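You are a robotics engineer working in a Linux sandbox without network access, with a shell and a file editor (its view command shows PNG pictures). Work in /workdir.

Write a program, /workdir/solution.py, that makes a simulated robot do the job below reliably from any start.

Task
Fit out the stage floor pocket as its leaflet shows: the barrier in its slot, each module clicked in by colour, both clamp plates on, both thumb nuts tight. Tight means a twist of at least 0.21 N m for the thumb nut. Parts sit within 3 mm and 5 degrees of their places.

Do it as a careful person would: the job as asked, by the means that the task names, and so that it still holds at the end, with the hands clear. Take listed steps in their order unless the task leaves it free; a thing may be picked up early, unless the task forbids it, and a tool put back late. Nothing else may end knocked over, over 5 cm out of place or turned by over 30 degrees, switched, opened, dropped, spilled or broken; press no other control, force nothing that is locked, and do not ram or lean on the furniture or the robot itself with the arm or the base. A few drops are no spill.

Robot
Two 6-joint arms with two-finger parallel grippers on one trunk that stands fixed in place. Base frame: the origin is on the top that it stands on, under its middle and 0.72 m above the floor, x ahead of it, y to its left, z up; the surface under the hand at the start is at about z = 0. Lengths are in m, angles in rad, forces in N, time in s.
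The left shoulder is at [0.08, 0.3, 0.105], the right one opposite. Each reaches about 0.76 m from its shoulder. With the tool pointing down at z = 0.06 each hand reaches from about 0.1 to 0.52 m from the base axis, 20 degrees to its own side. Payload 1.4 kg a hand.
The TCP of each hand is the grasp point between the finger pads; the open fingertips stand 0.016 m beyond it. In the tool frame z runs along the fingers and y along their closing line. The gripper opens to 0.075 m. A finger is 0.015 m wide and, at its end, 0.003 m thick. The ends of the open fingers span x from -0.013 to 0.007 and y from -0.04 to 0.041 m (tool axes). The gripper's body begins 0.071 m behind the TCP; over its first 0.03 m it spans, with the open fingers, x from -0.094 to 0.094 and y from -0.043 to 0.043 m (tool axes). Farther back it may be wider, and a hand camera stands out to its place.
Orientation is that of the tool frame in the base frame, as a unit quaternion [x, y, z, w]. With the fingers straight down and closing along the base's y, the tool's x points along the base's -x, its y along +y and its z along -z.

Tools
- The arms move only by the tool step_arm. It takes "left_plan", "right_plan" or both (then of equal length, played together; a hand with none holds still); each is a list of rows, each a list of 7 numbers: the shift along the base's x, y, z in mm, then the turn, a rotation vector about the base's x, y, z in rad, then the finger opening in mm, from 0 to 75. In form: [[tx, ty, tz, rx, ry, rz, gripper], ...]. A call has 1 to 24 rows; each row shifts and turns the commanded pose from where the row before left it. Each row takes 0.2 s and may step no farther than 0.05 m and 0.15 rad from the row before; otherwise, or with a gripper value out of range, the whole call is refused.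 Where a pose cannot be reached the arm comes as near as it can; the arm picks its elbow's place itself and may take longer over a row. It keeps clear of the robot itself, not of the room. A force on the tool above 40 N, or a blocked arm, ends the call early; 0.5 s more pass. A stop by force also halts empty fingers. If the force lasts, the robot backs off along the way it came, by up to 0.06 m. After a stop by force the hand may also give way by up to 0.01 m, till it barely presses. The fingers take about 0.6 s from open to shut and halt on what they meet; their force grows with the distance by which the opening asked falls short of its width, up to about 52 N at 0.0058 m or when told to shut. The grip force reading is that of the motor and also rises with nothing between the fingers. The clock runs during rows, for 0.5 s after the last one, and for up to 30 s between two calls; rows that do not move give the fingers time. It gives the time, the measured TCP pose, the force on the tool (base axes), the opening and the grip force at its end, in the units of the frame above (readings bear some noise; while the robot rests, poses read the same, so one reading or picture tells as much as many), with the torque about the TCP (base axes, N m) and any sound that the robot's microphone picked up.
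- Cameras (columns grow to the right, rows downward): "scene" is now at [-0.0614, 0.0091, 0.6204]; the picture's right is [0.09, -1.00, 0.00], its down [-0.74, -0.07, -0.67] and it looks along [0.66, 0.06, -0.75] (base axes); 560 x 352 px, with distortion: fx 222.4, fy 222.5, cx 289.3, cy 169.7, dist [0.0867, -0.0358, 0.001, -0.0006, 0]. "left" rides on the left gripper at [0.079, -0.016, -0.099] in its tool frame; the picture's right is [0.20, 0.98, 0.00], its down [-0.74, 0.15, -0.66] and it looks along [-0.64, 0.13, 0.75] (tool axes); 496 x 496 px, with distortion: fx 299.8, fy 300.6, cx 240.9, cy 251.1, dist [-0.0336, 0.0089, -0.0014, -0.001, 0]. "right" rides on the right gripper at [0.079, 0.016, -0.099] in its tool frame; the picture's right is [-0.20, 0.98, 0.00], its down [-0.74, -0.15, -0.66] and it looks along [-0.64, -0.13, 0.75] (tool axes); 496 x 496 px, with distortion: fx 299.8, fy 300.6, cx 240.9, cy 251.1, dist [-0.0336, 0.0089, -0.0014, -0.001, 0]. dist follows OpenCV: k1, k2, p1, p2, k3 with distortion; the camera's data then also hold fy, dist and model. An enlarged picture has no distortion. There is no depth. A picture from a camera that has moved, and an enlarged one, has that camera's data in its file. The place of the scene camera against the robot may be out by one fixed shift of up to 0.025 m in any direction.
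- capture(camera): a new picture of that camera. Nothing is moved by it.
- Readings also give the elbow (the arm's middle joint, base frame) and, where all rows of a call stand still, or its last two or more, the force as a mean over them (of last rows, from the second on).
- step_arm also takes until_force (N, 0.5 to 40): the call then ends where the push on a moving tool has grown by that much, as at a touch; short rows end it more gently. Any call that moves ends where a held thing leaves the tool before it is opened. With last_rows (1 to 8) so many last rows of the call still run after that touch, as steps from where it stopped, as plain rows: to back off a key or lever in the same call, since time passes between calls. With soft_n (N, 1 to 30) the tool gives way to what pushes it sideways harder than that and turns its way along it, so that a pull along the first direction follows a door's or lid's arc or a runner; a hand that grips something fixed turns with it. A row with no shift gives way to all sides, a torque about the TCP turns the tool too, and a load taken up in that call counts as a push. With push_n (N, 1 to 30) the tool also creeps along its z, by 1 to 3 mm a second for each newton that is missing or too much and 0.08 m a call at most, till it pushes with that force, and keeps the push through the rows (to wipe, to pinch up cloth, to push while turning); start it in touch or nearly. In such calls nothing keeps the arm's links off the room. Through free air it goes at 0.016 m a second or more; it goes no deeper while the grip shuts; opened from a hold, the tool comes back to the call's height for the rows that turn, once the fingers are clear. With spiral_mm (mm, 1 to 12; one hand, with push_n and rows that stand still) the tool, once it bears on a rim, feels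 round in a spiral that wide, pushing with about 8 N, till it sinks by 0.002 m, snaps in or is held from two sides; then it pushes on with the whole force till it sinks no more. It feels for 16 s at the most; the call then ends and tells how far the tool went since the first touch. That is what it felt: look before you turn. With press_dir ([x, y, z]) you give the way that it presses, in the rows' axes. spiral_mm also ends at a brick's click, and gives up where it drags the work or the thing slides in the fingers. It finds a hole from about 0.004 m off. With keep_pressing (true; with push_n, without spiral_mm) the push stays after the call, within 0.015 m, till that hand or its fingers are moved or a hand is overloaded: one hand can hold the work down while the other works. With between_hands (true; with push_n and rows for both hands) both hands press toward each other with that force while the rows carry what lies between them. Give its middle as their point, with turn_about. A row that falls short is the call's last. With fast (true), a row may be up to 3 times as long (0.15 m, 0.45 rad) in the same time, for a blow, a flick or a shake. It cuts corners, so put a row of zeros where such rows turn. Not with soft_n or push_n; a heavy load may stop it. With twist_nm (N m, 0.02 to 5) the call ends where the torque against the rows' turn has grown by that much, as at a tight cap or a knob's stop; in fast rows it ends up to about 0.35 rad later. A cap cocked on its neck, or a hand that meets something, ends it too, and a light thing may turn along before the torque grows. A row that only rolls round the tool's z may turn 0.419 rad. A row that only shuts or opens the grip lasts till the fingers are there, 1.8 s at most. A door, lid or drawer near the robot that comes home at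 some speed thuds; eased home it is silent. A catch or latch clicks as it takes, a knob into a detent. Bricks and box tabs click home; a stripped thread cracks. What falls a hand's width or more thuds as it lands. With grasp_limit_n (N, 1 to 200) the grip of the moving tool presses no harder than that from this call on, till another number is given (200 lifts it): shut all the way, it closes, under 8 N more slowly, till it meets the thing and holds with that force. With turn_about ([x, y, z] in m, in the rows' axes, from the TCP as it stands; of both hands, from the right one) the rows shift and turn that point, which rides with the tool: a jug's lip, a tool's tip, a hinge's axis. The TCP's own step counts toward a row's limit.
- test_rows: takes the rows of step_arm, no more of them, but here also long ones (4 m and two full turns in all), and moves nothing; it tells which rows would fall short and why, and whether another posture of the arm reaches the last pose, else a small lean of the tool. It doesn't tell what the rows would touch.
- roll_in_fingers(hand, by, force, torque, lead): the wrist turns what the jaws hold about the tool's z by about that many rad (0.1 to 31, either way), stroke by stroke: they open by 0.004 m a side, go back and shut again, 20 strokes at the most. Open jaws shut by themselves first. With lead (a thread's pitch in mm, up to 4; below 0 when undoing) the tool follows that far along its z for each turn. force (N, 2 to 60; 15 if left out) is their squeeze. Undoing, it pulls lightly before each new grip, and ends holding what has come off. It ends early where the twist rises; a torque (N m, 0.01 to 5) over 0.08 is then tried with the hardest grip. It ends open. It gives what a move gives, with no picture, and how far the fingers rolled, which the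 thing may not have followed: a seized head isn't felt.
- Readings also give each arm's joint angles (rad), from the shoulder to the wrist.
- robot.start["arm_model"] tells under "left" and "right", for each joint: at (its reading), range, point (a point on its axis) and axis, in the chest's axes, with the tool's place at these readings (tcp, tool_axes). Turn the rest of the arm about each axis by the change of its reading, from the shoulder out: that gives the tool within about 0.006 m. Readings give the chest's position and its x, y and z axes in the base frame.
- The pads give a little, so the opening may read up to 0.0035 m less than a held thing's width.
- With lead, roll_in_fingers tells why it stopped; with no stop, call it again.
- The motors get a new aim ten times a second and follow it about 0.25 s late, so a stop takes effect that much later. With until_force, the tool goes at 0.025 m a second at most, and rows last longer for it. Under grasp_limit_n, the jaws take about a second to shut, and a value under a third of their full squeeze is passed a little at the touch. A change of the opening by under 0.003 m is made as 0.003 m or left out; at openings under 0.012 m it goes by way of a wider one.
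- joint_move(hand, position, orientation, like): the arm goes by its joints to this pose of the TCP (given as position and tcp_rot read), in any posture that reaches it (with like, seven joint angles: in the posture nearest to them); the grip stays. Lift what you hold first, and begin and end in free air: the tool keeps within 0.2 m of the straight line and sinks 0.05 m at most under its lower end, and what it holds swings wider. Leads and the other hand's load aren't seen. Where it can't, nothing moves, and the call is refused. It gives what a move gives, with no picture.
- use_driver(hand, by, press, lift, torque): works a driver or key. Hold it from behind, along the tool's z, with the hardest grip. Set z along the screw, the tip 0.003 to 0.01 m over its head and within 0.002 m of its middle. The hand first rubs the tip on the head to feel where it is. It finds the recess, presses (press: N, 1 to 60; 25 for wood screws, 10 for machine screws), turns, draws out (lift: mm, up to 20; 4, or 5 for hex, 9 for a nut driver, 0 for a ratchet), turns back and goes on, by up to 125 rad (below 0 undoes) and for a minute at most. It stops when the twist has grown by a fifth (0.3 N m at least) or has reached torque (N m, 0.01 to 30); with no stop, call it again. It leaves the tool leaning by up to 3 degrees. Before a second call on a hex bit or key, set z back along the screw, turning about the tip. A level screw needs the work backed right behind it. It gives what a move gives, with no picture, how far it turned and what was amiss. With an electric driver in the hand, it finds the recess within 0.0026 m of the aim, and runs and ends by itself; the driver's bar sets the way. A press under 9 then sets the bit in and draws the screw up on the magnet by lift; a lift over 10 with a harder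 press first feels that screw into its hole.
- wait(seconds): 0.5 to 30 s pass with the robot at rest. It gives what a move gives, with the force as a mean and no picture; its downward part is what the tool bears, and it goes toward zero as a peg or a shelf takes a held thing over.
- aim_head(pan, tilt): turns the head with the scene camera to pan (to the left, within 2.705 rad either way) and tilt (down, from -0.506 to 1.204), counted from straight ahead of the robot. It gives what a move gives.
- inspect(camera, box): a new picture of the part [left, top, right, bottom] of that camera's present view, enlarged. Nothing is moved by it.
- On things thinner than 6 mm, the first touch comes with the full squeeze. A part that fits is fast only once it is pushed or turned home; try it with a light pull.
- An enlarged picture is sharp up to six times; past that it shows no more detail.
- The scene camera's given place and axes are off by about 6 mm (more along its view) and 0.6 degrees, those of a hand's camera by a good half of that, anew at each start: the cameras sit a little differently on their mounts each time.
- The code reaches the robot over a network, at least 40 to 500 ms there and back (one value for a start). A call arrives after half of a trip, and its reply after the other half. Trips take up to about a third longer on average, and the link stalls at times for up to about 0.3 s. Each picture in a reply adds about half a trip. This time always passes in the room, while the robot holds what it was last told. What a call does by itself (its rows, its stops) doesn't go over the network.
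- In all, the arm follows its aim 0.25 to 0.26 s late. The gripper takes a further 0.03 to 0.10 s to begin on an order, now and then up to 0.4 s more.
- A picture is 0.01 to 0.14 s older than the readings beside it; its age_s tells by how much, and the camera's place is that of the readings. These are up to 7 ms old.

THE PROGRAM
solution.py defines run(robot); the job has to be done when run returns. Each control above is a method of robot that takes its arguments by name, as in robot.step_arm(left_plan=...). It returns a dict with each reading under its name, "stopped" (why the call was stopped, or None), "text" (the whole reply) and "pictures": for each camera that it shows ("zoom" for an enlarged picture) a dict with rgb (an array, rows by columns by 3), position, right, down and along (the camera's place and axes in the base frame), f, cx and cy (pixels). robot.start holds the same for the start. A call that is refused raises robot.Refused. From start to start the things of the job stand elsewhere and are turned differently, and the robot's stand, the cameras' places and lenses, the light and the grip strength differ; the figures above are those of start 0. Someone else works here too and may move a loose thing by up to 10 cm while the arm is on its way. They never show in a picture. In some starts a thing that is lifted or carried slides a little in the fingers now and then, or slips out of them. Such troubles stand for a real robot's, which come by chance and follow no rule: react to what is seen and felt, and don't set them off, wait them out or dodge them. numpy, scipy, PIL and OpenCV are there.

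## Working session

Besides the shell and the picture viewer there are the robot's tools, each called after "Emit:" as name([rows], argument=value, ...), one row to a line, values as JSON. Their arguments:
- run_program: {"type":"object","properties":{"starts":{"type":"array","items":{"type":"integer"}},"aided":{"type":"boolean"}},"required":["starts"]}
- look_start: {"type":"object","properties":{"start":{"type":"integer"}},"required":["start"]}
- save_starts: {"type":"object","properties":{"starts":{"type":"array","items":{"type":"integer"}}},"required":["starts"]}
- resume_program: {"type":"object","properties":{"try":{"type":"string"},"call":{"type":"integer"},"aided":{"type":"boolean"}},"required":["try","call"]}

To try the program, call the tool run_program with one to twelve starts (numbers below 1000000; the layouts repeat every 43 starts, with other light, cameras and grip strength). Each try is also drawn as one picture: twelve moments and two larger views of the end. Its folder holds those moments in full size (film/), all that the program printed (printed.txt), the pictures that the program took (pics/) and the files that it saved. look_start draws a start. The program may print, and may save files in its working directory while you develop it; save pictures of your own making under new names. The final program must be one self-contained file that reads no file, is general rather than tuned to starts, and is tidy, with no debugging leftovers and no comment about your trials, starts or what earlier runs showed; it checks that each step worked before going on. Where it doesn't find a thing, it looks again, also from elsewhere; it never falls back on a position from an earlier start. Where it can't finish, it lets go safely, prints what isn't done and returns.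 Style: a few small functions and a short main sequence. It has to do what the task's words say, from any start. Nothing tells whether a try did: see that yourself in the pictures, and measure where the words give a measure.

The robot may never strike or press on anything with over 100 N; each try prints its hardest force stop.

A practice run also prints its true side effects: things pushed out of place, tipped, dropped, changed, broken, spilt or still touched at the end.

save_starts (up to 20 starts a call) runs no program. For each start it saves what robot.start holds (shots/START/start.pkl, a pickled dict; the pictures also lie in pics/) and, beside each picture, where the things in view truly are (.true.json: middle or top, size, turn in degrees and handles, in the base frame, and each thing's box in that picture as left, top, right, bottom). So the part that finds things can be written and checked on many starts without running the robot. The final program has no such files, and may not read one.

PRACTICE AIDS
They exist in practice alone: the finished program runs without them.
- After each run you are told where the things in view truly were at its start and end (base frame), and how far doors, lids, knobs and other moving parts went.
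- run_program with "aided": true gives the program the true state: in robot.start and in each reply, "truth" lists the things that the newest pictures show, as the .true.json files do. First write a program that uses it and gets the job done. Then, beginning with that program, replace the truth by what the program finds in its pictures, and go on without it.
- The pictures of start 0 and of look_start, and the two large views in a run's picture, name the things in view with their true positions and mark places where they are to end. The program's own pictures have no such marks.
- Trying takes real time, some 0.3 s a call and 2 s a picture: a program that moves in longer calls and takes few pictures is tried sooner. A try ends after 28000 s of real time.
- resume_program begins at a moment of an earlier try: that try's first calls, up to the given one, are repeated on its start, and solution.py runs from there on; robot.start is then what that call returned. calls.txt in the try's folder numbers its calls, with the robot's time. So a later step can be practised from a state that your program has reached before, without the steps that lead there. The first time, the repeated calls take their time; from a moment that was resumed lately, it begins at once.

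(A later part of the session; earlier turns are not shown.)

```bash
cd /workdir && cat src/g_cell.py src/g_plan.py
```

```text
# ---------------------------------------------------------------- the workplace

class Cell:
    """The robot and all that it knows of the table."""

    def __init__(self, robot):
        self.robot, self.pocket, self.strays = robot, Thing(POCKET, np.eye(4)), []
        self.leaflet = self.whole = self.overview = self.head_doubt = self.table = None
        self.base = inv(self.locate_pocket())
        self.arms = [Arm(robot, name, self.base) for name in SIDES]
        modules = [Module(WHITE_MODULE if colour == "white" else MODULE, colour)
                   for colour in sorted(sum(LABELS.values(), ()))]
        self.parts = ([Barrier(BARRIER, "red")] + modules
                      + [Nut(NUT, "purple") for _ in LABELS] + [Plate(PLATE, "dark") for _ in LABELS])

    def locate_pocket(self):
        """The pocket's pose in the robot's base frame."""
        for pan in 0, 0.6, -0.6:
            self.robot.aim_head(pan=pan, tilt=0.9)
            view = View(self.robot.capture(camera="scene")["pictures"]["scene"])
            rough = find_pocket(view, (400, 0), 450, np.arange(0, 360, 4) * DEG)
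            found = seek_edges(view, POCKET, rough.at, (4, 4, 8, 0.01, 0.01, 0.03))
            if found.support > 0.6:
                return pose(found.at[:3, 3] * (1, 1, 0), turn_of(found.at)[2] * Z)
        raise Trouble("the pocket is not to be seen")

    def fitted(self):
        return [part for part in self.parts if part.seat is not None]

    def things(self, *apart):
        """All that is known to stand on the table, apart from these and from what the hands hold."""
        apart += tuple(arm.held for arm in self.arms)
        things = [self.pocket, self.leaflet] + self.strays + [part.under for part in self.parts] + self.parts
        return [thing for thing in things if thing and thing.at is not None and thing not in apart]

    def robot_body(self):
        return self.arms[0].fixtures() + [limb for arm in self.arms for limb in arm.limbs()]

    def other(self, arm):
        return self.arms[arm is self.arms[0]]

    def travel(self, arm, goal):
        """Take this arm to the goal; the other one is parked first, unless it holds something out."""
        other = self.other(arm)
        if goal is not PARKED:
            self.park(other)
        things = self.things() + ([] if other.is_parked() else other.limbs())
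        things += [Thing(other.held.shape, other.carried())] if other.held else []
        for _ in range(3):
            path = route(arm, goal, things)
            arm.play = np.zeros(6)
            if arm.follow(path):
                return
        raise Trouble("the arm was stopped on its way")

    def park(self, *arms):
        for arm in arms:
            if not (arm.is_parked() or arm.held):
                self.travel(arm, PARKED)

    def allows(self, arm, postures):
        """Whether the robot would let the arm into these postures; it is asked if they are close to itself."""
        hand = Thing(hand_shape(arm.side, 75), arm.tool(postures[-1]))
        if min(gap_between(hand, thing, 70) for thing in arm.fixtures()) >= 70:
            return True
        self.park(self.other(arm))
        path = list(np.linspace(arm.q, postures[0], 12)[1:]) + postures[1:]
        return max(arm.refusals(path), default=0) < len(path) - len(postures)

    def enlarge(self, corners, tile):
        """What the head camera sees between these corners, put together from tiles of that size."""
        pixels = self.whole.pixels(corners)
        low, high = pixels.min(0).clip(0, self.whole.size), pixels.max(0).clip(0, self.whole.size)
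        tile = np.minimum(np.round(self.whole.focal[0] * np.array(tile)), high - low)
        starts = [np.linspace(a, b - c, int((b - a - 8.1) / (c - 8)) + 1) for a, b, c in zip(low, high, tile)]
        boxes = [np.r_[start, start + tile].astype(int).tolist() for start in itertools.product(*starts)]
        view = View(stitch([self.robot.inspect(camera="scene", box=box)["pictures"]["zoom"] for box in boxes]))
        view.at, view.tint = self.whole.at, self.whole.tint
        held = [Thing(arm.held.shape, arm.carried()) for arm in self.arms if arm.held]
        found = seek_edges(view, Assembly([self.pocket] + self.fitted()), np.eye(4),
                           self.head_doubt, self.robot_body() + held, view.at[:3, 3])
        note("head view", len(boxes), found.support, found.count, change(view.at, inv(found.at) @ view.at) * D57)  #dev
        if found.support > 0.5:
            view.at = self.whole.at = inv(found.at) @ view.at
            self.head_doubt = np.minimum(self.head_doubt, (1.5, 1.5, 1.5, 0.002, 0.002, 0.002))
        return view

    def close_up(self):
        """The pocket as the head camera sees it, enlarged."""
        return self.enlarge(box((-140, -85, 20), (140, 85, 100)).corners, (0.8, 0.5))

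    def photograph(self, aside):
        """The table as the head camera sees it, enlarged."""
        ahead = carry(inv(self.base), (aside, -40, 0)) + 60 * X
        self.robot.aim_head(pan=float(np.arctan2(ahead[1], ahead[0])), tilt=float(np.arctan2(620, norm(ahead))))
        self.whole = View(self.robot.capture(camera="scene")["pictures"]["scene"])
        self.whole.at, self.head_doubt = self.base @ self.whole.given, (6, 6, 6, 0.009, 0.009, 0.009)
        view = self.enlarge(oblong(aside, -60, 0, 1040, 640), (0.8, 0.5))
        view.tint = self.whole.tint = self.overview.tint if self.overview else deck_tint(view, self.robot_body())
        return view

    def follow_pocket(self):
        """If the pocket has been moved since the head last turned, move the frame of all poses with it."""
        view = View(self.robot.capture(camera="scene")["pictures"]["scene"])
        view.at, shape = self.whole.at, Assembly([self.pocket] + self.fitted())
        kept, found = (seek_edges(view, shape, np.eye(4), (size, size, 0.1, 0.001, 0.001, size / 400), self.robot_body())
                       for size in (3, 50))
        found = max(kept, found)
        note("follow", found.support, found.at)  #dev
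        if found.support > 0.5 and norm(change(np.eye(4), found.at) * (1, 1, 0, 0, 0, 150)) > 3:
            back = inv(pose(found.at[:3, 3] * (1, 1, 0), turn_of(found.at)[2] * Z))
            self.base = back @ self.base
            for thing in self.things(self.pocket, *self.fitted()):
                thing.at = back @ thing.at
            for arm in self.arms:
                arm.base, arm.rough_base = back @ arm.base, back @ arm.rough_base
                arm.sightings = [(q, back @ at) for q, at in arm.sightings]

    def survey(self, aside=0):
        """Map the loose parts with the head camera; after the first time they may also have fallen over."""
        self.park(*self.arms)
        self.strays, again = [], self.overview is not None
        if again:
            self.follow_pocket()
        view = self.photograph(aside)
        blind = [self.pocket] + self.robot_body() + self.fitted()
        self.overview, self.leaflet = view, self.leaflet or Thing(LEAFLET, find_leaflet(view, blind).at)
        blind.append(self.leaflet)
        loose = sorted((part for part in self.parts if part.seat is None), key=lambda part: part.colour not in PAINTS)
        for _, alike in itertools.groupby(loose, str):
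            alike = list(alike)
            found = detect(view, alike[0], blind, alike[0].ways(again))
            for part, match in itertools.zip_longest(alike, [m for m in found if m.support > 0.48][:len(alike)]):
                part.put(match and levelled(part, match.at, surely=True))
                note("found", part, match and match.support, part.at)  #dev
                blind += [part] if match else []
        self.table = (view.votes("wood") > -0.5) | covered(view, self.robot_body() + self.things(self.leaflet))

    def look_for_fallen(self, part, seat):
        """Look in the overview for a part that has fallen into its seat, or on or against other things."""
        view, others = self.overview, self.things() + self.robot_body()
        checkpoint(self, f"lost{STATE['n']}", part=self.parts.index(part), seat=seat, truth=STATE.get("truth"))  #dev
        seated = seek_edges(view, part.shape, raised(seat, 5), (2, 1.5 * part.relief, 6, 0.02, 0.05, 0.02), others)
        note("fallen seated", seated.support, seated.count, seated.at)  #dev
        if seated.support > 0.7:
            part.at = seated.at
        else:
            found = detect_askew(view, part, others, [30], part.fell)
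            if found.support > 0.3:
                part.at = settled(view, part.shape, found.at, [Thing(WALLS, np.eye(4))] + self.fitted())
        note("fallen", part, part.at, part.at is not None and part.middle(), "true", part.at is not None and true_of(self, part))  #dev

    def search(self, part):
        """Look for a part with the hand cameras: round where it fell, and then all over the table."""
        looks = []
        if part.fell is not None:
            arm = min(self.arms, key=lambda arm: norm(arm.foot() - part.fell))
            toward = np.arctan2(*(arm.foot() - part.fell)[1::-1])
            looks += [(arm, part.fell * (1, 1, 0) + 150 * Z, toward + swing) for swing in (0, 1.3, -1.3)]
        for swing, arm in itertools.product((-0.6, 0.3, 1.1, -1.4), self.arms):
            bearing = turn_of(self.base)[2] + swing * arm.side
            looks.append((arm, arm.foot() + carry(pose(turn=bearing * Z), (200, 0, 190)), bearing + np.pi))
        for arm, place, bearing in looks:
            with contextlib.suppress(Trouble):
                self.travel(arm, arm.reach(pointing_down(place, bearing)))
            view = arm.capture()
            sight_pocket(self, arm, view)
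            others = [arm.body()] + arm.fixtures() + self.things()
            found = max(detect(view, part, others, part.ways(True)), default=Match(None))
            if found.support < 0.5 and part.fell is not None:
                found = detect_askew(view, part, others, (0, 35, 65), part.fell)
            note("search", part, found.support, found.at)  #dev
            if found.support > 0.5:
                return part.put(levelled(part, found.at))

    def find(self, name, seat):
        """The loose part of that name to take next; looks again while one of them is missing."""
        alike = [part for part in self.parts if str(part) == name and part.seat is None]
        for look in (lambda part: self.survey(), lambda part: self.look_for_fallen(part, seat), self.search,
                     lambda part: self.survey(-250), lambda part: self.survey(250)):
            missing = [part for part in alike if part.at is None]
            if missing:
                missing[0].fell = next((part.fell for part in alike if part.fell is not None), None)
                look(missing[0])
        known = [part for part in alike if part.at is not None]
        if not known:
            raise Impasse(f"the {name} is not to be found")
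        return min(known, key=lambda part: (part.lies_squarely(), norm(part.middle() - seat[:3, 3])))

    def calibrate(self, arm):
        """Find the errors of the arm's joints, from looks at the pocket out of three directions."""
        toward = np.arctan2(*arm.foot()[1::-1])
        for swing, height in (0, 150), (-1, 170), (1, 130), (-0.5, 190), (0.5, 160):
            place = carry(pose(turn=toward * Z), (50 + 60 * np.cos(swing), 60 * np.sin(swing), height))
            if len(arm.sightings) < 3:
                with contextlib.suppress(Trouble):
                    self.travel(arm, arm.reach(pointing_down(place, toward + swing)))
                    view = arm.capture()
                    if sight_pocket(self, arm, view):
                        arm.tint = deck_tint(view, self.things(self.pocket) + [arm.body()])
        if not arm.sightings:
            raise Trouble(f"the {arm.name} hand's camera does not find the pocket")

    def free_spots(self, part, count):
        """Some places on bare table, roomy and far apart, each with the room round it."""
        places = np.array([(x, y, 0) for x in range(-540, 541, 20) for y in range(-400, 101, 20)], float)
        pixels = self.overview.pixels(places[:, None] + circle(0, 0, 0, 35, 8))
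        wood = sample(self.table.astype(np.uint8), pixels) * self.overview.within(pixels)
        things = self.things(part) + self.arms[0].fixtures()
        room = np.min([thing.shape.distance(carry(inv(thing.at), places + 10 * Z)) for thing in things], axis=0)
        near = np.min([norm(places - arm.foot(), axis=1) for arm in self.arms], axis=0)
        keep = (wood.mean(1) > 0.7) & (room > 55) & (carry(inv(self.base), places)[:, 0] > 150) & (abs(near - 320) < 160)
        places, room, chosen = places[keep], room[keep], []
        for k in np.argsort(norm(places, axis=1) / 6 - np.minimum(room, 110)):
            if len(chosen) < count and all(norm(places[k] - places[other]) > 55 for other in chosen):
                chosen.append(k)
        return places[chosen], room[chosen]


def over_pocket(at):
    return abs(at[0, 3]) < 135 and abs(at[1, 3]) < 80
# ---------------------------------------------------------------- choosing grips

ALOFT = 115  # how high a fallen barrier is passed from hand to hand


def extremes(tools):
    """The outermost points of the hand in these poses, by [..., axis, point]."""
    return tools[..., :3, :3] @ np.transpose(HAND_EXTREMES) + tools[..., :3, 3:]


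def strain(arm, tools):
    """For tool poses: a cost that grows toward the arm's own foot and its joints' limits, and is endless beyond."""
    q = arm.solve(tools)
    spare = np.minimum(q - LOW, HIGH - q) / (0.3, 0.3, 0.3, 0.15, 0.3, 0.25)
    to_foot = norm((extremes(tools) - arm.foot()[:, None])[..., :2, :], axis=-2).min(-1)
    cost = (np.clip(1 - spare, 0, 1) ** 2).sum(-1) * 3 + (np.maximum(125 - to_foot, 0) / 15) ** 2
    return np.where((spare > 0).all(-1), cost, np.inf)


def ill_repute(part, arm, tools):
    """A cost for tool poses like those in which this arm has had trouble with the part."""
    return sum(5 * ((norm((tools - tool)[..., :3, :3], axis=(-2, -1)) < 0.5) & (norm((tools - tool)[..., 3], axis=-1) < 70))
               for culprit, tool in part.shunned if culprit is arm)


def grip_costs(cell, part, places, holds, lift):
    """What speaks against holding the part so at these places, by [arm, place, hold]; obstacles apart."""
    tools = places[:, None] @ holds
    over = tools + lift * np.outer((0, 0, 1, 0), (0, 0, 0, 1))
    cost = np.array([np.maximum(strain(arm, tools), strain(arm, over)) + ill_repute(part, arm, tools)
                     for arm in cell.arms])
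    from_above = (tools[..., 2, 2] < -0.6) & (extremes(tools)[..., 2, :].min(-1) > 5)
    cost += np.where(from_above, 2 * (1 + tools[..., 2, 2]), np.inf)
    return cost + abs(holds[:, 0, 3]) / 15 * isinstance(part, Plate)


def passing_costs(cell, part, places, holds, giver):
    """As grip_costs, where that arm holds the part out from the side and the other takes its other end."""
    tools, cost = places[:, None] @ holds, grip_costs(cell, part, places, holds, 40)
    cost[cell.arms.index(giver)] = (np.where(abs(tools[..., 2, 2]) < 0.4, strain(giver, tools), np.inf)
                                    + ill_repute(part, giver, tools))
    leftward = (tools - places[:, None])[..., :3, 3] @ cell.base[:3, 1]
    return cost + np.where([leftward > 25, leftward < -25], 3 - abs(leftward) / 30, np.inf)


def obstacles(cell, part, place):
    """What a hand must keep clear of while it holds the part there."""
    return cell.things(part, cell.pocket) + [Thing(STUDS, np.eye(4)) if over_pocket(place) else cell.pocket]


def obstacle_cost(cell, arm, part, place, hold):
    """What the things round that place, and the robot itself, have against holding the part so."""
    others, gap = obstacles(cell, part, place), min(part.width(hold) + 12, 75)
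    postures = [arm.reach(raised(place, height) @ hold) for height in (30, 0)]
    spare = min(clearance(arm, q, others, gap, 20) for q in postures)
    if place is not part.at and not over_pocket(place):
        spare = min([spare] + [gap_between(Thing(part.shape, place), thing) - 15 for thing in others + arm.fixtures()])
    needed = -4 if place is part.at and part.fell is not None else 2.5
    if spare < needed or clearance(arm, postures[1], [cell.pocket], gap, 5) < -2 or not cell.allows(arm, postures):
        return np.inf
    return 20 / spare - 1 if spare > 2.5 else 17 - 4 * spare


def relay_places(cell, part):
    """Poses on bare table in which the part may be laid down for another grip, and what each costs."""
    sides = part.sides if part.at[2, 2] < -0.5 else sorted(part.sides, key=lambda up: -up @ part.at[2, :3])[:1]
    ways = [np.eye(4)] * (part.at[2, 2] > 0.9 or not isinstance(part, Barrier))
    ways += [pose(turn=np.pi / 2 * np.cross(up, Z)) for up in sides if part.at[2, 2] < 0.9]
    turns = [pose(turn=yaw * DEG * Z) @ way @ pose(-part.shape.middle) for way in ways for yaw in range(0, 360, 30)]
    turns = np.array([raised(at, -carry(at, part.shape.corners)[:, 2].min()) for at in turns])
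    spots, room = cell.free_spots(part, 48 // len(ways))
    places = np.reshape([pose(spot) @ turns for spot in spots], (-1, 4, 4))
    return places, np.repeat(30 / room + norm(spots, axis=1) / 500, len(turns))


def cheapest_moves(cost, seats):
    """The cheapest chain of moves (side, hold, from, to) from place 0 to one of the next so many places."""
    left = np.full(cost.shape[1], np.inf)
    left[1:1 + seats] = 0
    onward = []
    for _ in range(4):
        onward.append(cost + left[:, None])
        left = np.minimum(left, 8 + (cost + onward[-1].min(1, keepdims=True)).min((0, 2)))
    moves, place, total = [], 0, left[0]
    while np.isfinite(left[place]) and left[place] > 0:
        after = onward.pop()
        side, hold = np.unravel_index((cost[:, place] + after.min(1)).argmin(), after[:, 0].shape)
        moves.append((side, hold, place, after[side, :, hold].argmin()))
        place = moves[-1][3]
    return moves, total


def free_moves(cost, seats, obstacle, checked):
    """As cheapest_moves, with the obstacles reckoned in wherever they come to matter."""
    best = [], np.inf
    for count in range(400):
        moves, total = cheapest_moves(cost, seats)
        if total >= best[1] - 0.5 - count / 20:
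            break
        for end in {(side, place, hold) for side, hold, *ends in moves for place in ends} - checked:
            extra = obstacle(*end)
            cost[end] += extra
            total += extra
            checked.add(end)
        best = (moves, total) if total < best[1] else best
    return best


def taking_costs(cell, part, holds):
    """What taking the part costs by [arm, hold], and the tool's poses; these are skewed where reach is short."""
    for arm in cell.arms:
        if arm.held is part:
            cost = passing_costs(cell, part, part.at[None], holds, arm)[:, 0]
            cost[cell.arms.index(arm)] = np.inf
            return cost, np.array([holds, holds])
    skews = np.array([0, 5, -5, 10, -10, 15, -15])
    skewed = np.array([holds @ turn_about(12 * Z, skew * DEG * X) for skew in skews])
    cost = np.hstack([grip_costs(cell, part, part.at[None], some, 10) for some in skewed]) + abs(skews)[:, None] / 1.5
    return cost.min(1), skewed[cost.argmin(1), np.arange(len(holds))]


Move = collections.namedtuple("Move", "arm taking hold place")


def plan_move(cell, part, seats):
    """The first move on the best way to one of the seats, regrips allowed for."""
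    holds, places, checked = np.array(part.grips + part.shifts), [part.at] + seats, set()
    taking, takes = taking_costs(cell, part, holds)
    fitting = grip_costs(cell, part, np.array(seats), holds, part.lift) + 15 * (1 + holds[:, 2, 2])
    fitting[:, :, len(part.grips):] = np.inf

    def obstacle(side, place, hold):
        return obstacle_cost(cell, cell.arms[side], part, places[place], holds[hold] if place else takes[side, hold])

    cost = np.hstack([taking[:, None], fitting])
    moves, total = free_moves(cost, len(seats), obstacle, checked)
    if total > part.worth_a_relay:
        relays, price = relay_places(cell, part)
        more = [grip_costs(cell, part, relays[k:k + 96], holds, 20) + price[k:k + 96, None]
                for k in range(0, len(relays), 96)]
        places += list(relays)
        if isinstance(part, Barrier):
            aloft = [cell.base @ pose((x, y, ALOFT), yaw * DEG * Z) for x in (200, 240, 280, 320)
                     for y in range(-160, 161, 40) for yaw in either_way(50, 70, 90, 110, 130)]
            more += [passing_costs(cell, part, np.array(aloft), holds, giver) for giver in cell.arms]
            places += 2 * aloft
        moves = free_moves(np.hstack([cost] + more), len(seats), obstacle, checked)[0] or moves
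    if not moves:
        raise Trouble(f"no grip gets the {part} to its seat")
    note("plan", part, len(checked), " ".join(f"{m[0]}:{m[1]}" for m in moves), places[moves[0][3]])  #dev
    side, hold, _, place = moves[0]
    return Move(cell.arms[side], takes[side, hold], holds[hold], places[place])
```

```bash
cd /workdir && cat src/h_hand.py src/i_fit.py src/j_main.py dev/hooks.py
```

```text
# ---------------------------------------------------------------- taking and laying down

def apart(first, second, shape):
    """How far the shape's farthest corner moves between two poses."""
    return norm(carry(first, shape.corners) - carry(second, shape.corners), axis=1).max()


def spot(cell, arm, part):
    """Find the loose part with the hand camera, and place the hand by it."""
    view = arm.capture()
    sight_pocket(cell, arm, view)
    ground = DECK * over_pocket(part.at)
    blind = [arm.body()] + cell.things(part, part.under, cell.pocket if ground else None)
    votes = colour_votes(view, part.colour, blind)
    found = refine(view, votes, part.shape, match_outline(view, votes, part.shape, part.at, 20).at, blind)
    if found.support < 0.6 or part.shape.blanks:
        others = detect(view, part, blind, part.rests + part.falls, ground, part.middle())
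        note("detect", found.support, [round(float(m.support), 2) for m in others])  #dev
        found = max([found] + [m for m in others if m.support > found.support + 0.1], key=lambda m: m.support)
    doubt = 4, 4, 4 * part.relief, 0.8 * DEG, 0.8 * DEG * part.relief, 4 / part.shape.radius
    fit = match_edges(view, part.shape, found.at, np.kron(np.eye(2), heading(found.at)) * doubt, blind, 4)
    note("spot", part, found.support, fit.support, fit.count, change(part.at, fit.at) * D57)  #dev
    if found.support < 0.35:
        part.at = None
        raise Trouble(f"the {part} is not where it was seen")
    at = levelled(part, fit.at)
    shift = part.middle() - carry(at, part.shape.middle)
    part.put(pose(shift * (1, 1, 0)) @ at if norm(shift) < 15 else at)
    arm.trust(part.at @ inv(fit.at) @ view.at)


def heading(at):
    """Level axes with x the way that this pose's x points."""
    return pose(turn=np.arctan2(at[1, 0], at[0, 0]) * Z)[:3, :3]


def check_grasp(arm, view, firmness=0.2):
    """Find in the picture how the part lies between the fingers, and whether it has slid."""
    part, tool, others = arm.held, arm.tool(), [arm.body()]
    axes = np.kron(np.eye(2), tool[:3, :3]) * (1, 1, part.relief, 1, part.relief, 1)
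    kept = match_edges(view, part.shape, arm.carried(), firmness * axes * (1, 0.5, 1, 0.005, 0.01, 0.005),
                       others, 3, pivot=tool[:3, 3])
    slid = seek_edges(view, part.shape, arm.carried(), axes * (3, 0.8, 3, 0.012, 0.06, 0.012), others, tool[:3, 3])
    note("grasp", part, kept.support, slid.support, kept.count, arm.gap, change(arm.grasp, inv(tool) @ kept.at) * D57, change(arm.grasp, inv(tool) @ slid.at) * D57)  #dev
    if slid.support > max(kept.support + 0.1, 0.45):
        arm.grasp = inv(tool) @ slid.at
    elif firmness >= 1 and kept.support > 0.4:
        arm.grasp = inv(tool) @ kept.at


def approach(cell, part, seats):
    """Bring an open hand round the part, by a grip that leads toward one of the seats."""
    for _ in range(4):
        move, planned = plan_move(cell, part, seats), part.at
        arm, taking = move.arm, move.taking
        arm.opening = min(part.width(taking) + 24, 75)
        cell.travel(arm, arm.reach(raised(part.at @ taking, 60)))
        spot(cell, arm, part)
        if apart(planned, part.at, part.shape) < 10:
            arm.opening = widest_opening(cell, arm, part, taking)
            arm.go(raised(part.at @ taking, 25))
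            spot(cell, arm, part)
            if apart(planned, part.at, part.shape) < 12:
                arm.go(part.at @ taking)
                return move
    raise Trouble(f"the {part} does not stay where it is seen")


def widest_opening(cell, arm, part, hold):
    """How wide the fingers can be round the part without coming near its neighbours."""
    q, others = arm.solve(part.at @ hold), obstacles(cell, part, part.at)
    gaps = [min(part.width(hold) + margin, 75) for margin in (24, 18, 12)]
    return max(gaps, key=lambda gap: clearance(arm, q, others, gap, 5))


def pick(cell, part, seats):
    """Take the part up; gives the arm and the part's next place."""
    arm, taking, hold, place = approach(cell, part, seats)
    tool = part.at @ taking
    part.shunned.append((cell.arms.index(arm), tool))
    note("at grip", change(tool, arm.tool()) * D57)  #dev
    if change(tool, arm.tool())[2] > 2:
        arm.go(raised(tool, -1), step=3)
    if change(tool, arm.tool())[2] > 6:
        raise Trouble(f"something is in the way of the {part}")
    arm.open(0)
    note("closed", arm.gap, part.width(hold), arm.reply[arm.name + "_finger_force"], change(tool, arm.tool()) * D57)  #dev
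    if arm.gap < 0.6 or abs(arm.gap + 1.5 - part.width(hold)) > 4:
        raise Trouble(f"the fingers missed the {part}")
    arm.take(part, hold[:3, 1])
    part.source = part.at
    if not arm.bring(raised(arm.carried(), 45)):
        raise Trouble(f"the {part} does not come up")
    check_grasp(arm, arm.capture(), 1)
    part.shunned = []
    return arm, place


def let_go(arm, margin=16):
    """Open the fingers and lift them clear."""
    arm.relax()
    if arm.held:
        arm.held.at, arm.held = levelled(arm.held, arm.carried()), None
    arm.open(arm.gap + margin)
    arm.go(raised(arm.tool(), 45))


def lay_down(cell, arm, place):
    part = arm.held
    cell.travel(arm, arm.reach(raised(place, 25) @ inv(arm.grasp)))
    check_grasp(arm, arm.capture())
    arm.bring(raised(place, 8), raised(place, -6), step=3, push=-2 * Z)
    note("laid", change(place, arm.carried()) * D57)  #dev
    if change(place, arm.carried())[2] > 8:
        cell.strays.append(Thing(part.shape, place))
        raise Trouble(f"there is no room for the {part} on the table")
    let_go(arm, 22)


def put_aside(cell, arm):
    """Lay what the hand holds on bare table, as it is gripped."""
    part, hold = arm.held, inv(arm.grasp)
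    arm.bring(raised(arm.carried(), np.clip(120 - arm.tool()[2, 3], 0, 50)))
    part.at = arm.carried()
    places, price = relay_places(cell, part)
    places, price = np.vstack([[part.source], places]), np.r_[0 if not over_pocket(part.source) else np.inf, price]
    cost = grip_costs(cell, part, places, hold[None], 20)[cell.arms.index(arm), :, 0] + price
    for k in np.argsort(cost)[:np.isfinite(cost).sum()]:
        if k == 0 or obstacle_cost(cell, arm, part, places[k], hold) < 4:
            return lay_down(cell, arm, places[k])
    raise Trouble(f"there is no room for the {part} on the table")


def recover(cell):
    """After trouble: lay down what a hand still holds, and lift the hands out of the work."""
    for arm in cell.arms:
        for _ in range(3):
            with contextlib.suppress(Trouble):
                if arm.held:
                    arm.relax()
                    put_aside(cell, arm)
        if not arm.is_parked() and (arm.held or arm.tool()[2, 3] < 110):
            let_go(arm, 10)
# ---------------------------------------------------------------- fitting

TWIST = 0.45  # N m on the thumb nuts, about twice what counts as tight
THREAD = 2200  # degrees from the start of a stud's thread down to the plate


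def sight(cell, arm, free=True):
    """Look how the held part stands to the pocket; free tells that it touches nothing."""
    view, part = arm.capture(), arm.held
    seen = sight_pocket(cell, arm, view, free)
    if free:
        check_grasp(arm, view)
    if part.relief < 1:
        found = seek_edges(cell.close_up(), part.shape, arm.carried(), (3, 0.05, 4, 0.001, 0.04, 0.0005),
                           cell.things() + cell.robot_body(), arm.tool()[:3, 3])
        note("from head", found.support, found.count, change(arm.carried(), found.at) * D57)  #dev
        if found.support > 0.5:
            arm.grasp = inv(arm.tool()) @ found.at
    part.at = arm.carried()  #dev
    note("sight", arm.carried(), "true", true_of(cell, part))  #dev
    return seen


def hover(cell, arm, mouth):
    """Bring the held part just above that pose."""
    cell.travel(arm, arm.reach(raised(mouth, 25) @ inv(arm.grasp)))
    if not sight(cell, arm):
        raise Trouble("the pocket is not where it was seen")
    q = arm.solve(mouth @ inv(arm.grasp))
    if (q < LOW - 0.1).any() or (q > HIGH + 0.025).any():
        raise Trouble(f"the {arm.held} lies too far askew in the fingers")
    arm.bring(raised(mouth, 9))
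    sight(cell, arm)


def feel_in(cell, arm, mouth, across=X + Y, depth=8):
    """Sink the held part below the pose in which it meets the rim; while it rests on that, nudge it across."""
    tip, force, short = arm.held.tip, 3.2, None
    hover(cell, arm, mouth)
    arm.bring(raised(mouth, 6), raised(mouth, -depth), step=3, push=-2 * Z)
    for count in range(12):
        sight(cell, arm, free=False)
        miss = carry(arm.carried(), tip) - carry(mouth, tip)
        note("putt", count, miss, force)  #dev
        if miss[2] < -depth / 2:
            return
        if short is not None:
            left = (aim - miss) @ wanted
            force = np.clip(force + (1.2 if left > min(short - 0.6, 0.4) else -0.7 if left < -1.2 else 0), 1.5, 7)
        aim = np.clip(0.4 * (count - 2), 0, 1.8) * np.array([np.sin(2.4 * count), np.cos(2.4 * count), 0]) * across
        wanted, short = unit((aim - miss) * across), norm((aim - miss) * across)
        arm.bring(pose(aim + 1.5 * wanted + (min(miss[2], 0) - 2) * Z) @ mouth, step=0.8, push=force * wanted - 2.5 * Z)
        arm.bring(raised(arm.carried(), 1 - depth), step=3, push=-3.5 * Z)
    raise Jam(f"the {arm.held} does not go in")


def is_seated(cell, view, part, seat):
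    """Whether the picture shows the part within a few millimetres of its seat."""
    others = cell.things(part) + cell.robot_body()
    tries = [seek_edges(view, part.shape, seat, doubt, others)
             for doubt in ((0.7, 0.7, 0.5, 0.002, 0.002, 0.004), (1.5, 1.5 * part.relief, 5, 0.01, 0.03, 0.005))]
    found = tries[int(tries[1].support > tries[0].support + 0.08)]
    note("seated", part, tries[0].support, tries[1].support, found.count, change(seat, found.at) * D57, apart(seat, found.at, part.shape))  #dev
    return found.support > 0.5 and apart(seat, found.at, part.shape) < 4


def fit_barrier(cell, arm, seat):
    """One corner into the slot, along to its end, and then the rest of the edge."""
    part, rim = arm.held, DECK - FLOOR
    along = np.sign((seat @ inv(arm.grasp))[0, 3]) * X
    corner = 100 * along + FLOOR * Z
    part.tip = carry(inv(seat), corner)
    tilted = turn_about(corner, 6 * DEG * np.cross(Z, along)) @ seat
    for _ in range(5):
        with contextlib.suppress(Jam):
            feel_in(cell, arm, pose(rim * Z - 9 * along) @ tilted, Y)
            arm.bring(pose(along + (rim - 8) * Z) @ tilted, step=2, push=4 * along - Z)
            arm.bring(raised(seat, rim - 8), step=2, push=3 * along - 3 * Z)
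            arm.bring(raised(seat, -2), step=3, push=-6 * Z)
            sight(cell, arm, free=False)
            if apart(seat, arm.carried(), part.shape) < 8:
                break
        back_out(arm, seat[2, 3] + rim + 20)
    else:
        raise Trouble(f"the {part} does not go in")
    let_go(arm, 14)
    return is_seated(cell, cell.close_up(), part, seat)


def back_out(arm, height):
    arm.relax()
    arm.bring(raised(arm.carried(), max(height - arm.carried()[2, 3], 5)), step=4)


def click(arm, tool):
    """Press ever harder toward that pose of the tool, until a click is heard."""
    for force in 12, 19, 26, 33:
        if "snap" not in arm.heard:
            arm.go(tool, step=1, push=-force * Z, rests=2)
            note("pressed", force, arm.force, change(tool, arm.tool()) * D57)  #dev
    arm.relax()
    return "snap" in arm.heard


def fit_module(cell, arm, seat):
    """Into its socket and home with the grip; failing that, home with the fingertips."""
    part, arm.heard = arm.held, ""
    feel_in(cell, arm, raised(seat, DECK - FLOOR))
    arm.bring(raised(seat, 2), step=3, push=-4 * Z)
    tool = seat @ inv(arm.grasp)
    clicked = click(arm, raised(tool, -1))
    let_go(arm, 10)
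    if not clicked:
        tool = pose(carry(seat, 46 * Z) - carry(tool, 16 * Z)) @ tool
        arm.open(0)
        arm.go(raised(tool, 18))
        sight_pocket(cell, arm, arm.capture())
        arm.go(raised(tool, 2), step=3)
        clicked = click(arm, raised(tool, -1))
        arm.go(raised(tool, 45))
        arm.open(75)
    return clicked or seen_seated(cell, arm, part, seat)


def seen_seated(cell, arm, part, seat):
    view = arm.capture()
    sight_pocket(cell, arm, view)
    return is_seated(cell, view, part, seat)


def fit_plate(cell, arm, seat):
    """Over the stud, then swivelled until its holes drop over the modules."""
    part, swivel = arm.held, 0
    feel_in(cell, arm, raised(seat, STUD_TOP - SHOULDER))
    for count in range(8):
        aim = turn_about(seat[:3, 3], swivel * Z) @ seat
        arm.bring(raised(aim, 9), raised(aim, -2), step=2.5, push=-3 * Z)
        sight(cell, arm, free=False)
        miss = change(seat, arm.carried())
        if miss[2] < 4.5:
            let_go(arm, 10)
            return seen_seated(cell, arm, part, seat)
        swivel = -np.sign(miss[5]) * (1 + 0.3 * count) * DEG
    raise Trouble(f"the {part} does not drop over the modules")


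def fit_nut(cell, arm, seat):
    """Onto the stud, then round and round until it is tight."""
    nut = arm.held
    feel_in(cell, arm, raised(seat, STUD_TOP - seat[2, 3]))
    arm.bring(raised(seat, 6), step=3, push=-3 * Z)
    let_go(arm, 18)
    nut.at, turned = raised(seat, 8), 0
    checkpoint(cell, "onstud")  #dev
    for _ in range(4):
        with contextlib.suppress(Trouble):
            arm, stroke = plan_stroke(cell, nut)
            for angle, tight in screw(cell, arm, nut, stroke):
                turned += angle
                if tight or turned > 2 * THREAD:
                    break
            note("screwed", turned, tight)  #dev
            let_go(arm, 18)
            if tight and turned > 0.7 * THREAD:
                return True
        recover(cell)
        if nut.at is None or turned > 2 * THREAD:
            return False
    raise Impasse(f"the {nut} jams on its stud")


def plan_stroke(cell, nut):
    """The arm that can best turn the nut, and its tool's poses through one stroke."""
    others, level = obstacles(cell, nut, nut.at), nut.at @ pose(-nut.at[2, 3] * Z)
    strokes = [(arm, abs(pitch) / 5 + 900 / sweep + 2 * arm.is_parked(),
                np.array([level @ grip((0, 0, 75.5), first - angle, pitch) for angle in np.arange(0, sweep + 1, 7.5)]))
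               for arm in cell.arms for sweep in (180, 120, 60) for first in range(0, 360, 60)
               for pitch in either_way(0, 8, 16, 24, 32)]
    costs = [cost + strain(arm, stroke).max() for arm, cost, stroke in strokes]
    for k in np.argsort(costs)[:np.isfinite(costs).sum()]:
        arm, _, stroke = strokes[k]
        if all(clearance(arm, arm.solve(tool), others, 48, 5) > 2 for tool in stroke[::2]):
            note("stroke", arm.name, costs[k], len(stroke), stroke[0][2, 2])  #dev
            return arm, stroke
    raise Trouble(f"no hand can turn the {nut}")


def screw(cell, arm, nut, stroke):
    """Turn the nut stroke by stroke; yields for each how far it went, and whether the nut now holds the twist."""
    arm.opening, stalled = 48, False
    cell.travel(arm, arm.reach(raised(stroke[0], 30)))
    sight_pocket(cell, arm, arm.capture())
    for count in itertools.count():
        arm.settle(stroke[0])
        arm.relax()
        arm.open(0)
        if abs(arm.gap - 29) > 4:
            nut.at = None
            raise Trouble(f"the {nut} is not on its stud")
        start = arm.tool()
        free = arm.go(*stroke[1:], step=30, rests=0, twist_nm=TWIST, push=-3 * Z * (count % 6 == 0))
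        angle = (10 - change(start, arm.tool())[5] / DEG) % 360 - 10
        twisted = "torque grew" in str(arm.reply["stopped"])
        note("turn", count, angle, twisted, arm.gap, (change(stroke[0], start) * D57)[[0, 1, 2, 5]].round(1), (change(stroke[-1], arm.tool()) * D57)[:3].round(1), arm.moment[2], arm.force.round())  #dev
        nut.at = turn_about(nut.at[:3, 3], -angle * DEG * Z) @ raised(nut.at, -min(angle / 288, nut.at[2, 3] - 67))
        yield angle, stalled and twisted and angle < 20
        stalled = twisted
        arm.relax()
        arm.open(48)
        arm.go(*stroke[max(int(angle / 7.5), 1) - 1::-1], step=30, rests=0)
        if not (free or twisted):
            raise Trouble("the arm was stopped in its stroke")
# ---------------------------------------------------------------- the job

STEPS = ([("red barrier", (0, 0, FLOOR), fit_barrier)]
         + [(f"{colour} module", (x, y, FLOOR), fit_module) for y in LABELS for x, colour in zip(COLUMNS, LABELS[y])]
         + [("dark plate", (0, y, SHOULDER), fit_plate) for y in LABELS]
         + [("purple nut", (0, y, SHOULDER + 7), fit_nut) for y in LABELS])


def install(cell, name, place, fit):
    """Fetch the part, by way of the table if it needs another grip, and fit it; after trouble begin anew."""
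    troubles = 0
    for _ in range(16):
        try:
            part = cell.find(name, pose(place))
            arm, goal = pick(cell, part, [pose(place, 2 * np.pi * k / part.turns * Z) for k in range(part.turns)])
            if not over_pocket(goal):
                lay_down(cell, arm, goal)
            elif fit(cell, arm, goal):
                part.at = part.seat = goal
                note("DONE", part, true_of(cell, part))  #dev
                return
            else:
                raise Trouble(f"the {name} is not in its seat")
        except Trouble as trouble:
            note("TROUBLE", trouble)  #dev
            print(f"Trying again: {trouble}.")
            troubles += 1
            recover(cell)
            if troubles % 2 == 0:
                with contextlib.suppress(Trouble):
                    cell.survey()
            if troubles > 4: raise SystemExit  #dev
    raise Impasse(f"the {name} could not be fitted")


def run(robot):
    cell, left = None, list(STEPS)
    try:
        cell = Cell(robot)
        for arm in cell.arms:
            arm.find_mount()
        cell.survey()
        for arm in cell.arms:
            cell.calibrate(arm)
        for part in cell.parts:
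            if part.at is None:
                cell.search(part)
        while left:
            checkpoint(cell, str(len(STEPS) - len(left)))  #dev
            install(cell, *left[0])
            del left[0]
        print("The pocket is fitted out.")
    except (Trouble, Impasse, robot.Refused) as trouble:
        print(f"Stopped: {trouble}. Not fitted: {', '.join(name for name, *_ in left)}.")
    if cell:
        with contextlib.suppress(Trouble, robot.Refused):
            recover(cell)
            cell.park(*cell.arms)
import os, pickle, time, traceback
np.set_printoptions(precision=2, suppress=True, linewidth=170)
LOG = []
TXT = []
STATE = {'t': 0.0, 'n': 0, 'pic': 0}
def fmt(a):
    if isinstance(a, np.ndarray) and a.shape == (4, 4): return str(np.r_[a[:3, 3], turn_of(a) / DEG].round(1))
    if isinstance(a, float): return f'{a:.2f}'
    return str(a)
def note(tag, *a):
    if tag == 'call':
        arm, start, aim, n, options = a
        r = arm.reply
        LOG.append(('call', arm.name, start.copy(), np.array(aim), arm.q.copy(), n, options, r['text'], r.get('truth')))
        odd = [l for l in r['text'].split('\n') if not l.startswith(('time', 'left_', 'right_', 'chest', 'head', 'left joints', 'right joints', 'heard: snap', 'truth', 'stops so far'))]
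        if odd or r['stopped']: note('reply', arm.name, r['stopped'], odd)
    elif tag == 'view':
        arm, reply = a
        LOG.append(('view', arm.name, STATE['pic'], dict(q=arm.q.copy(), lead=arm.lead.copy(), gap=arm.gap, tool=arm.tool(), mount=arm.mount, base=arm.base, grasp=arm.grasp), reply.get('truth')))
    elif tag == 'data':
        LOG.append(('data', STATE['pic']) + a)
    else:
        TXT.append(f"{STATE['n']:d} p{STATE['pic']:d} {STATE['t']:.0f}s {tag} " + ' '.join(fmt(x) for x in a))
        with open('notes.txt', 'a') as f: f.write(TXT[-1] + '\n')
class Counted:
    def __init__(self, robot): self.r = robot; self.start = robot.start; self.Refused = robot.Refused
    def __getattr__(self, name):
        def call(**kw):
            r = getattr(self.r, name)(**kw)
            STATE['n'] += 1; STATE['pic'] += name in ('capture', 'inspect'); STATE['t'] = r.get('time', STATE['t']); STATE['truth'] = r.get('truth') or STATE.get('truth')
            return r
        return call
def logged(f):
    def run(robot):
        try: f(Counted(robot))
        except SystemExit: pass
        except Exception: print(traceback.format_exc()[-900:])
        finally:
            pickle.dump(LOG, open('log.pkl', 'wb')); import resource; print('cpu', round(time.process_time()), 'MB', resource.getrusage(0).ru_maxrss // 1000)
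    return run
def load_pic(folder, n):
    import glob, json
    f = sorted((g for g in glob.glob(f'{folder}/pics/*.png') if '/000_' not in g), key=lambda g: int(g.split('/')[-1].split('_')[0]))[n - 1]
    p = json.load(open(f[:-3] + 'json')); p['rgb'] = cv2.imread(f)[:, :, ::-1].copy()
    return p
def draw(view, shape, at, others=(), col=(0, 255, 0), im=None, k=2):
    if im is None: im = cv2.resize(view.rgb.clip(0, 255).astype(np.uint8), None, fx=k, fy=k, interpolation=cv2.INTER_CUBIC)
    for p in shown_edges(view, shape, at, others)[1]:
        cv2.circle(im, tuple(np.round(((p + .5) * k - .5) * 16).astype(int)), 14, col, -1, cv2.LINE_AA, 4)
    return im
if 'run' in globals(): run = logged(run)
D57 = np.array([1, 1, 1, 57.3, 57.3, 57.3])
def checkpoint(cell, name):
    small = lambda v: dict(v.__dict__, rgb=v.rgb.astype(np.uint8))
    S = dict(base=cell.base, leaflet=cell.leaflet and cell.leaflet.at, head_doubt=cell.head_doubt, table=np.packbits(cell.table),
             parts=[(p.at, p.seat, p.under and p.under.at, p.tip) for p in cell.parts], whole=small(cell.whole),
             arms=[dict({k: v for k, v in a.__dict__.items() if k not in ('robot', 'reply')}, held=a.held and cell.parts.index(a.held)) for a in cell.arms])
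    if STATE.get('ov') is not cell.overview:
        STATE['ov'] = cell.overview; STATE['ovf'] = f'ov_{name}.pkl'; pickle.dump(small(cell.overview), open(STATE['ovf'], 'wb'))
    S['overview'] = os.path.abspath(STATE['ovf'])
    pickle.dump(S, open(f'cp_{name}.pkl', 'wb')); note('CHECKPOINT', name)
def restore(robot, path):
    S = pickle.load(open(path, 'rb')); keep = Cell.locate_pocket, Arm.__init__
    Cell.locate_pocket = lambda s: inv(S['base']); Arm.__init__ = lambda s, r, n, b: setattr(s, 'robot', r)
    cell = Cell(robot); Cell.locate_pocket, Arm.__init__ = keep
    cell.leaflet = Thing(LEAFLET, S['leaflet']); cell.head_doubt = S['head_doubt']
    for p, (at, seat, under, tip) in zip(cell.parts, S['parts']): p.at, p.seat, p.under, p.tip = at, seat, None if under is None else Thing(p.stand, under), tip
    def big(d):
        v = View.__new__(View); v.__dict__.update(d); v.rgb = v.rgb.astype(np.float32); return v
    cell.overview, cell.whole = big(pickle.load(open(S['overview'], 'rb'))), big(S['whole'])
    h, w = cell.overview.rgb.shape[:2]; cell.table = np.unpackbits(S['table'])[:h * w].reshape(h, w) > 0
    for a, d in zip(cell.arms, S['arms']):
        a.__dict__.update(d); a.held = None if d['held'] is None else cell.parts[d['held']]
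    return cell
def true_of(cell, part):
    """nearest true thing: middle in the pocket frame, yaw, tilt"""
    T = STATE.get('truth') or []
    P = [t for t in T if t['name'] == 'floor pocket']
    if P: STATE['P'] = pose((P[0]['centre'][0] * 1000, P[0]['centre'][1] * 1000, 0), P[0]['yaw'] * DEG * Z)
    W = inv(STATE['P']) if 'P' in STATE else cell.base
    word = type(part).__name__.lower()
    C = [(carry(W, np.array(t['centre']) * 1000), t) for t in T if word in t['name'] and (word != 'module' or part.colour in t['name'])]
    if not C: return None
    c, t = min(C, key=lambda e: norm(e[0] - part.middle()))
    return np.r_[c, (t['yaw'] + turn_of(W)[2] / DEG + 45) % 90 - 45, t['tilt']].round(1)
```

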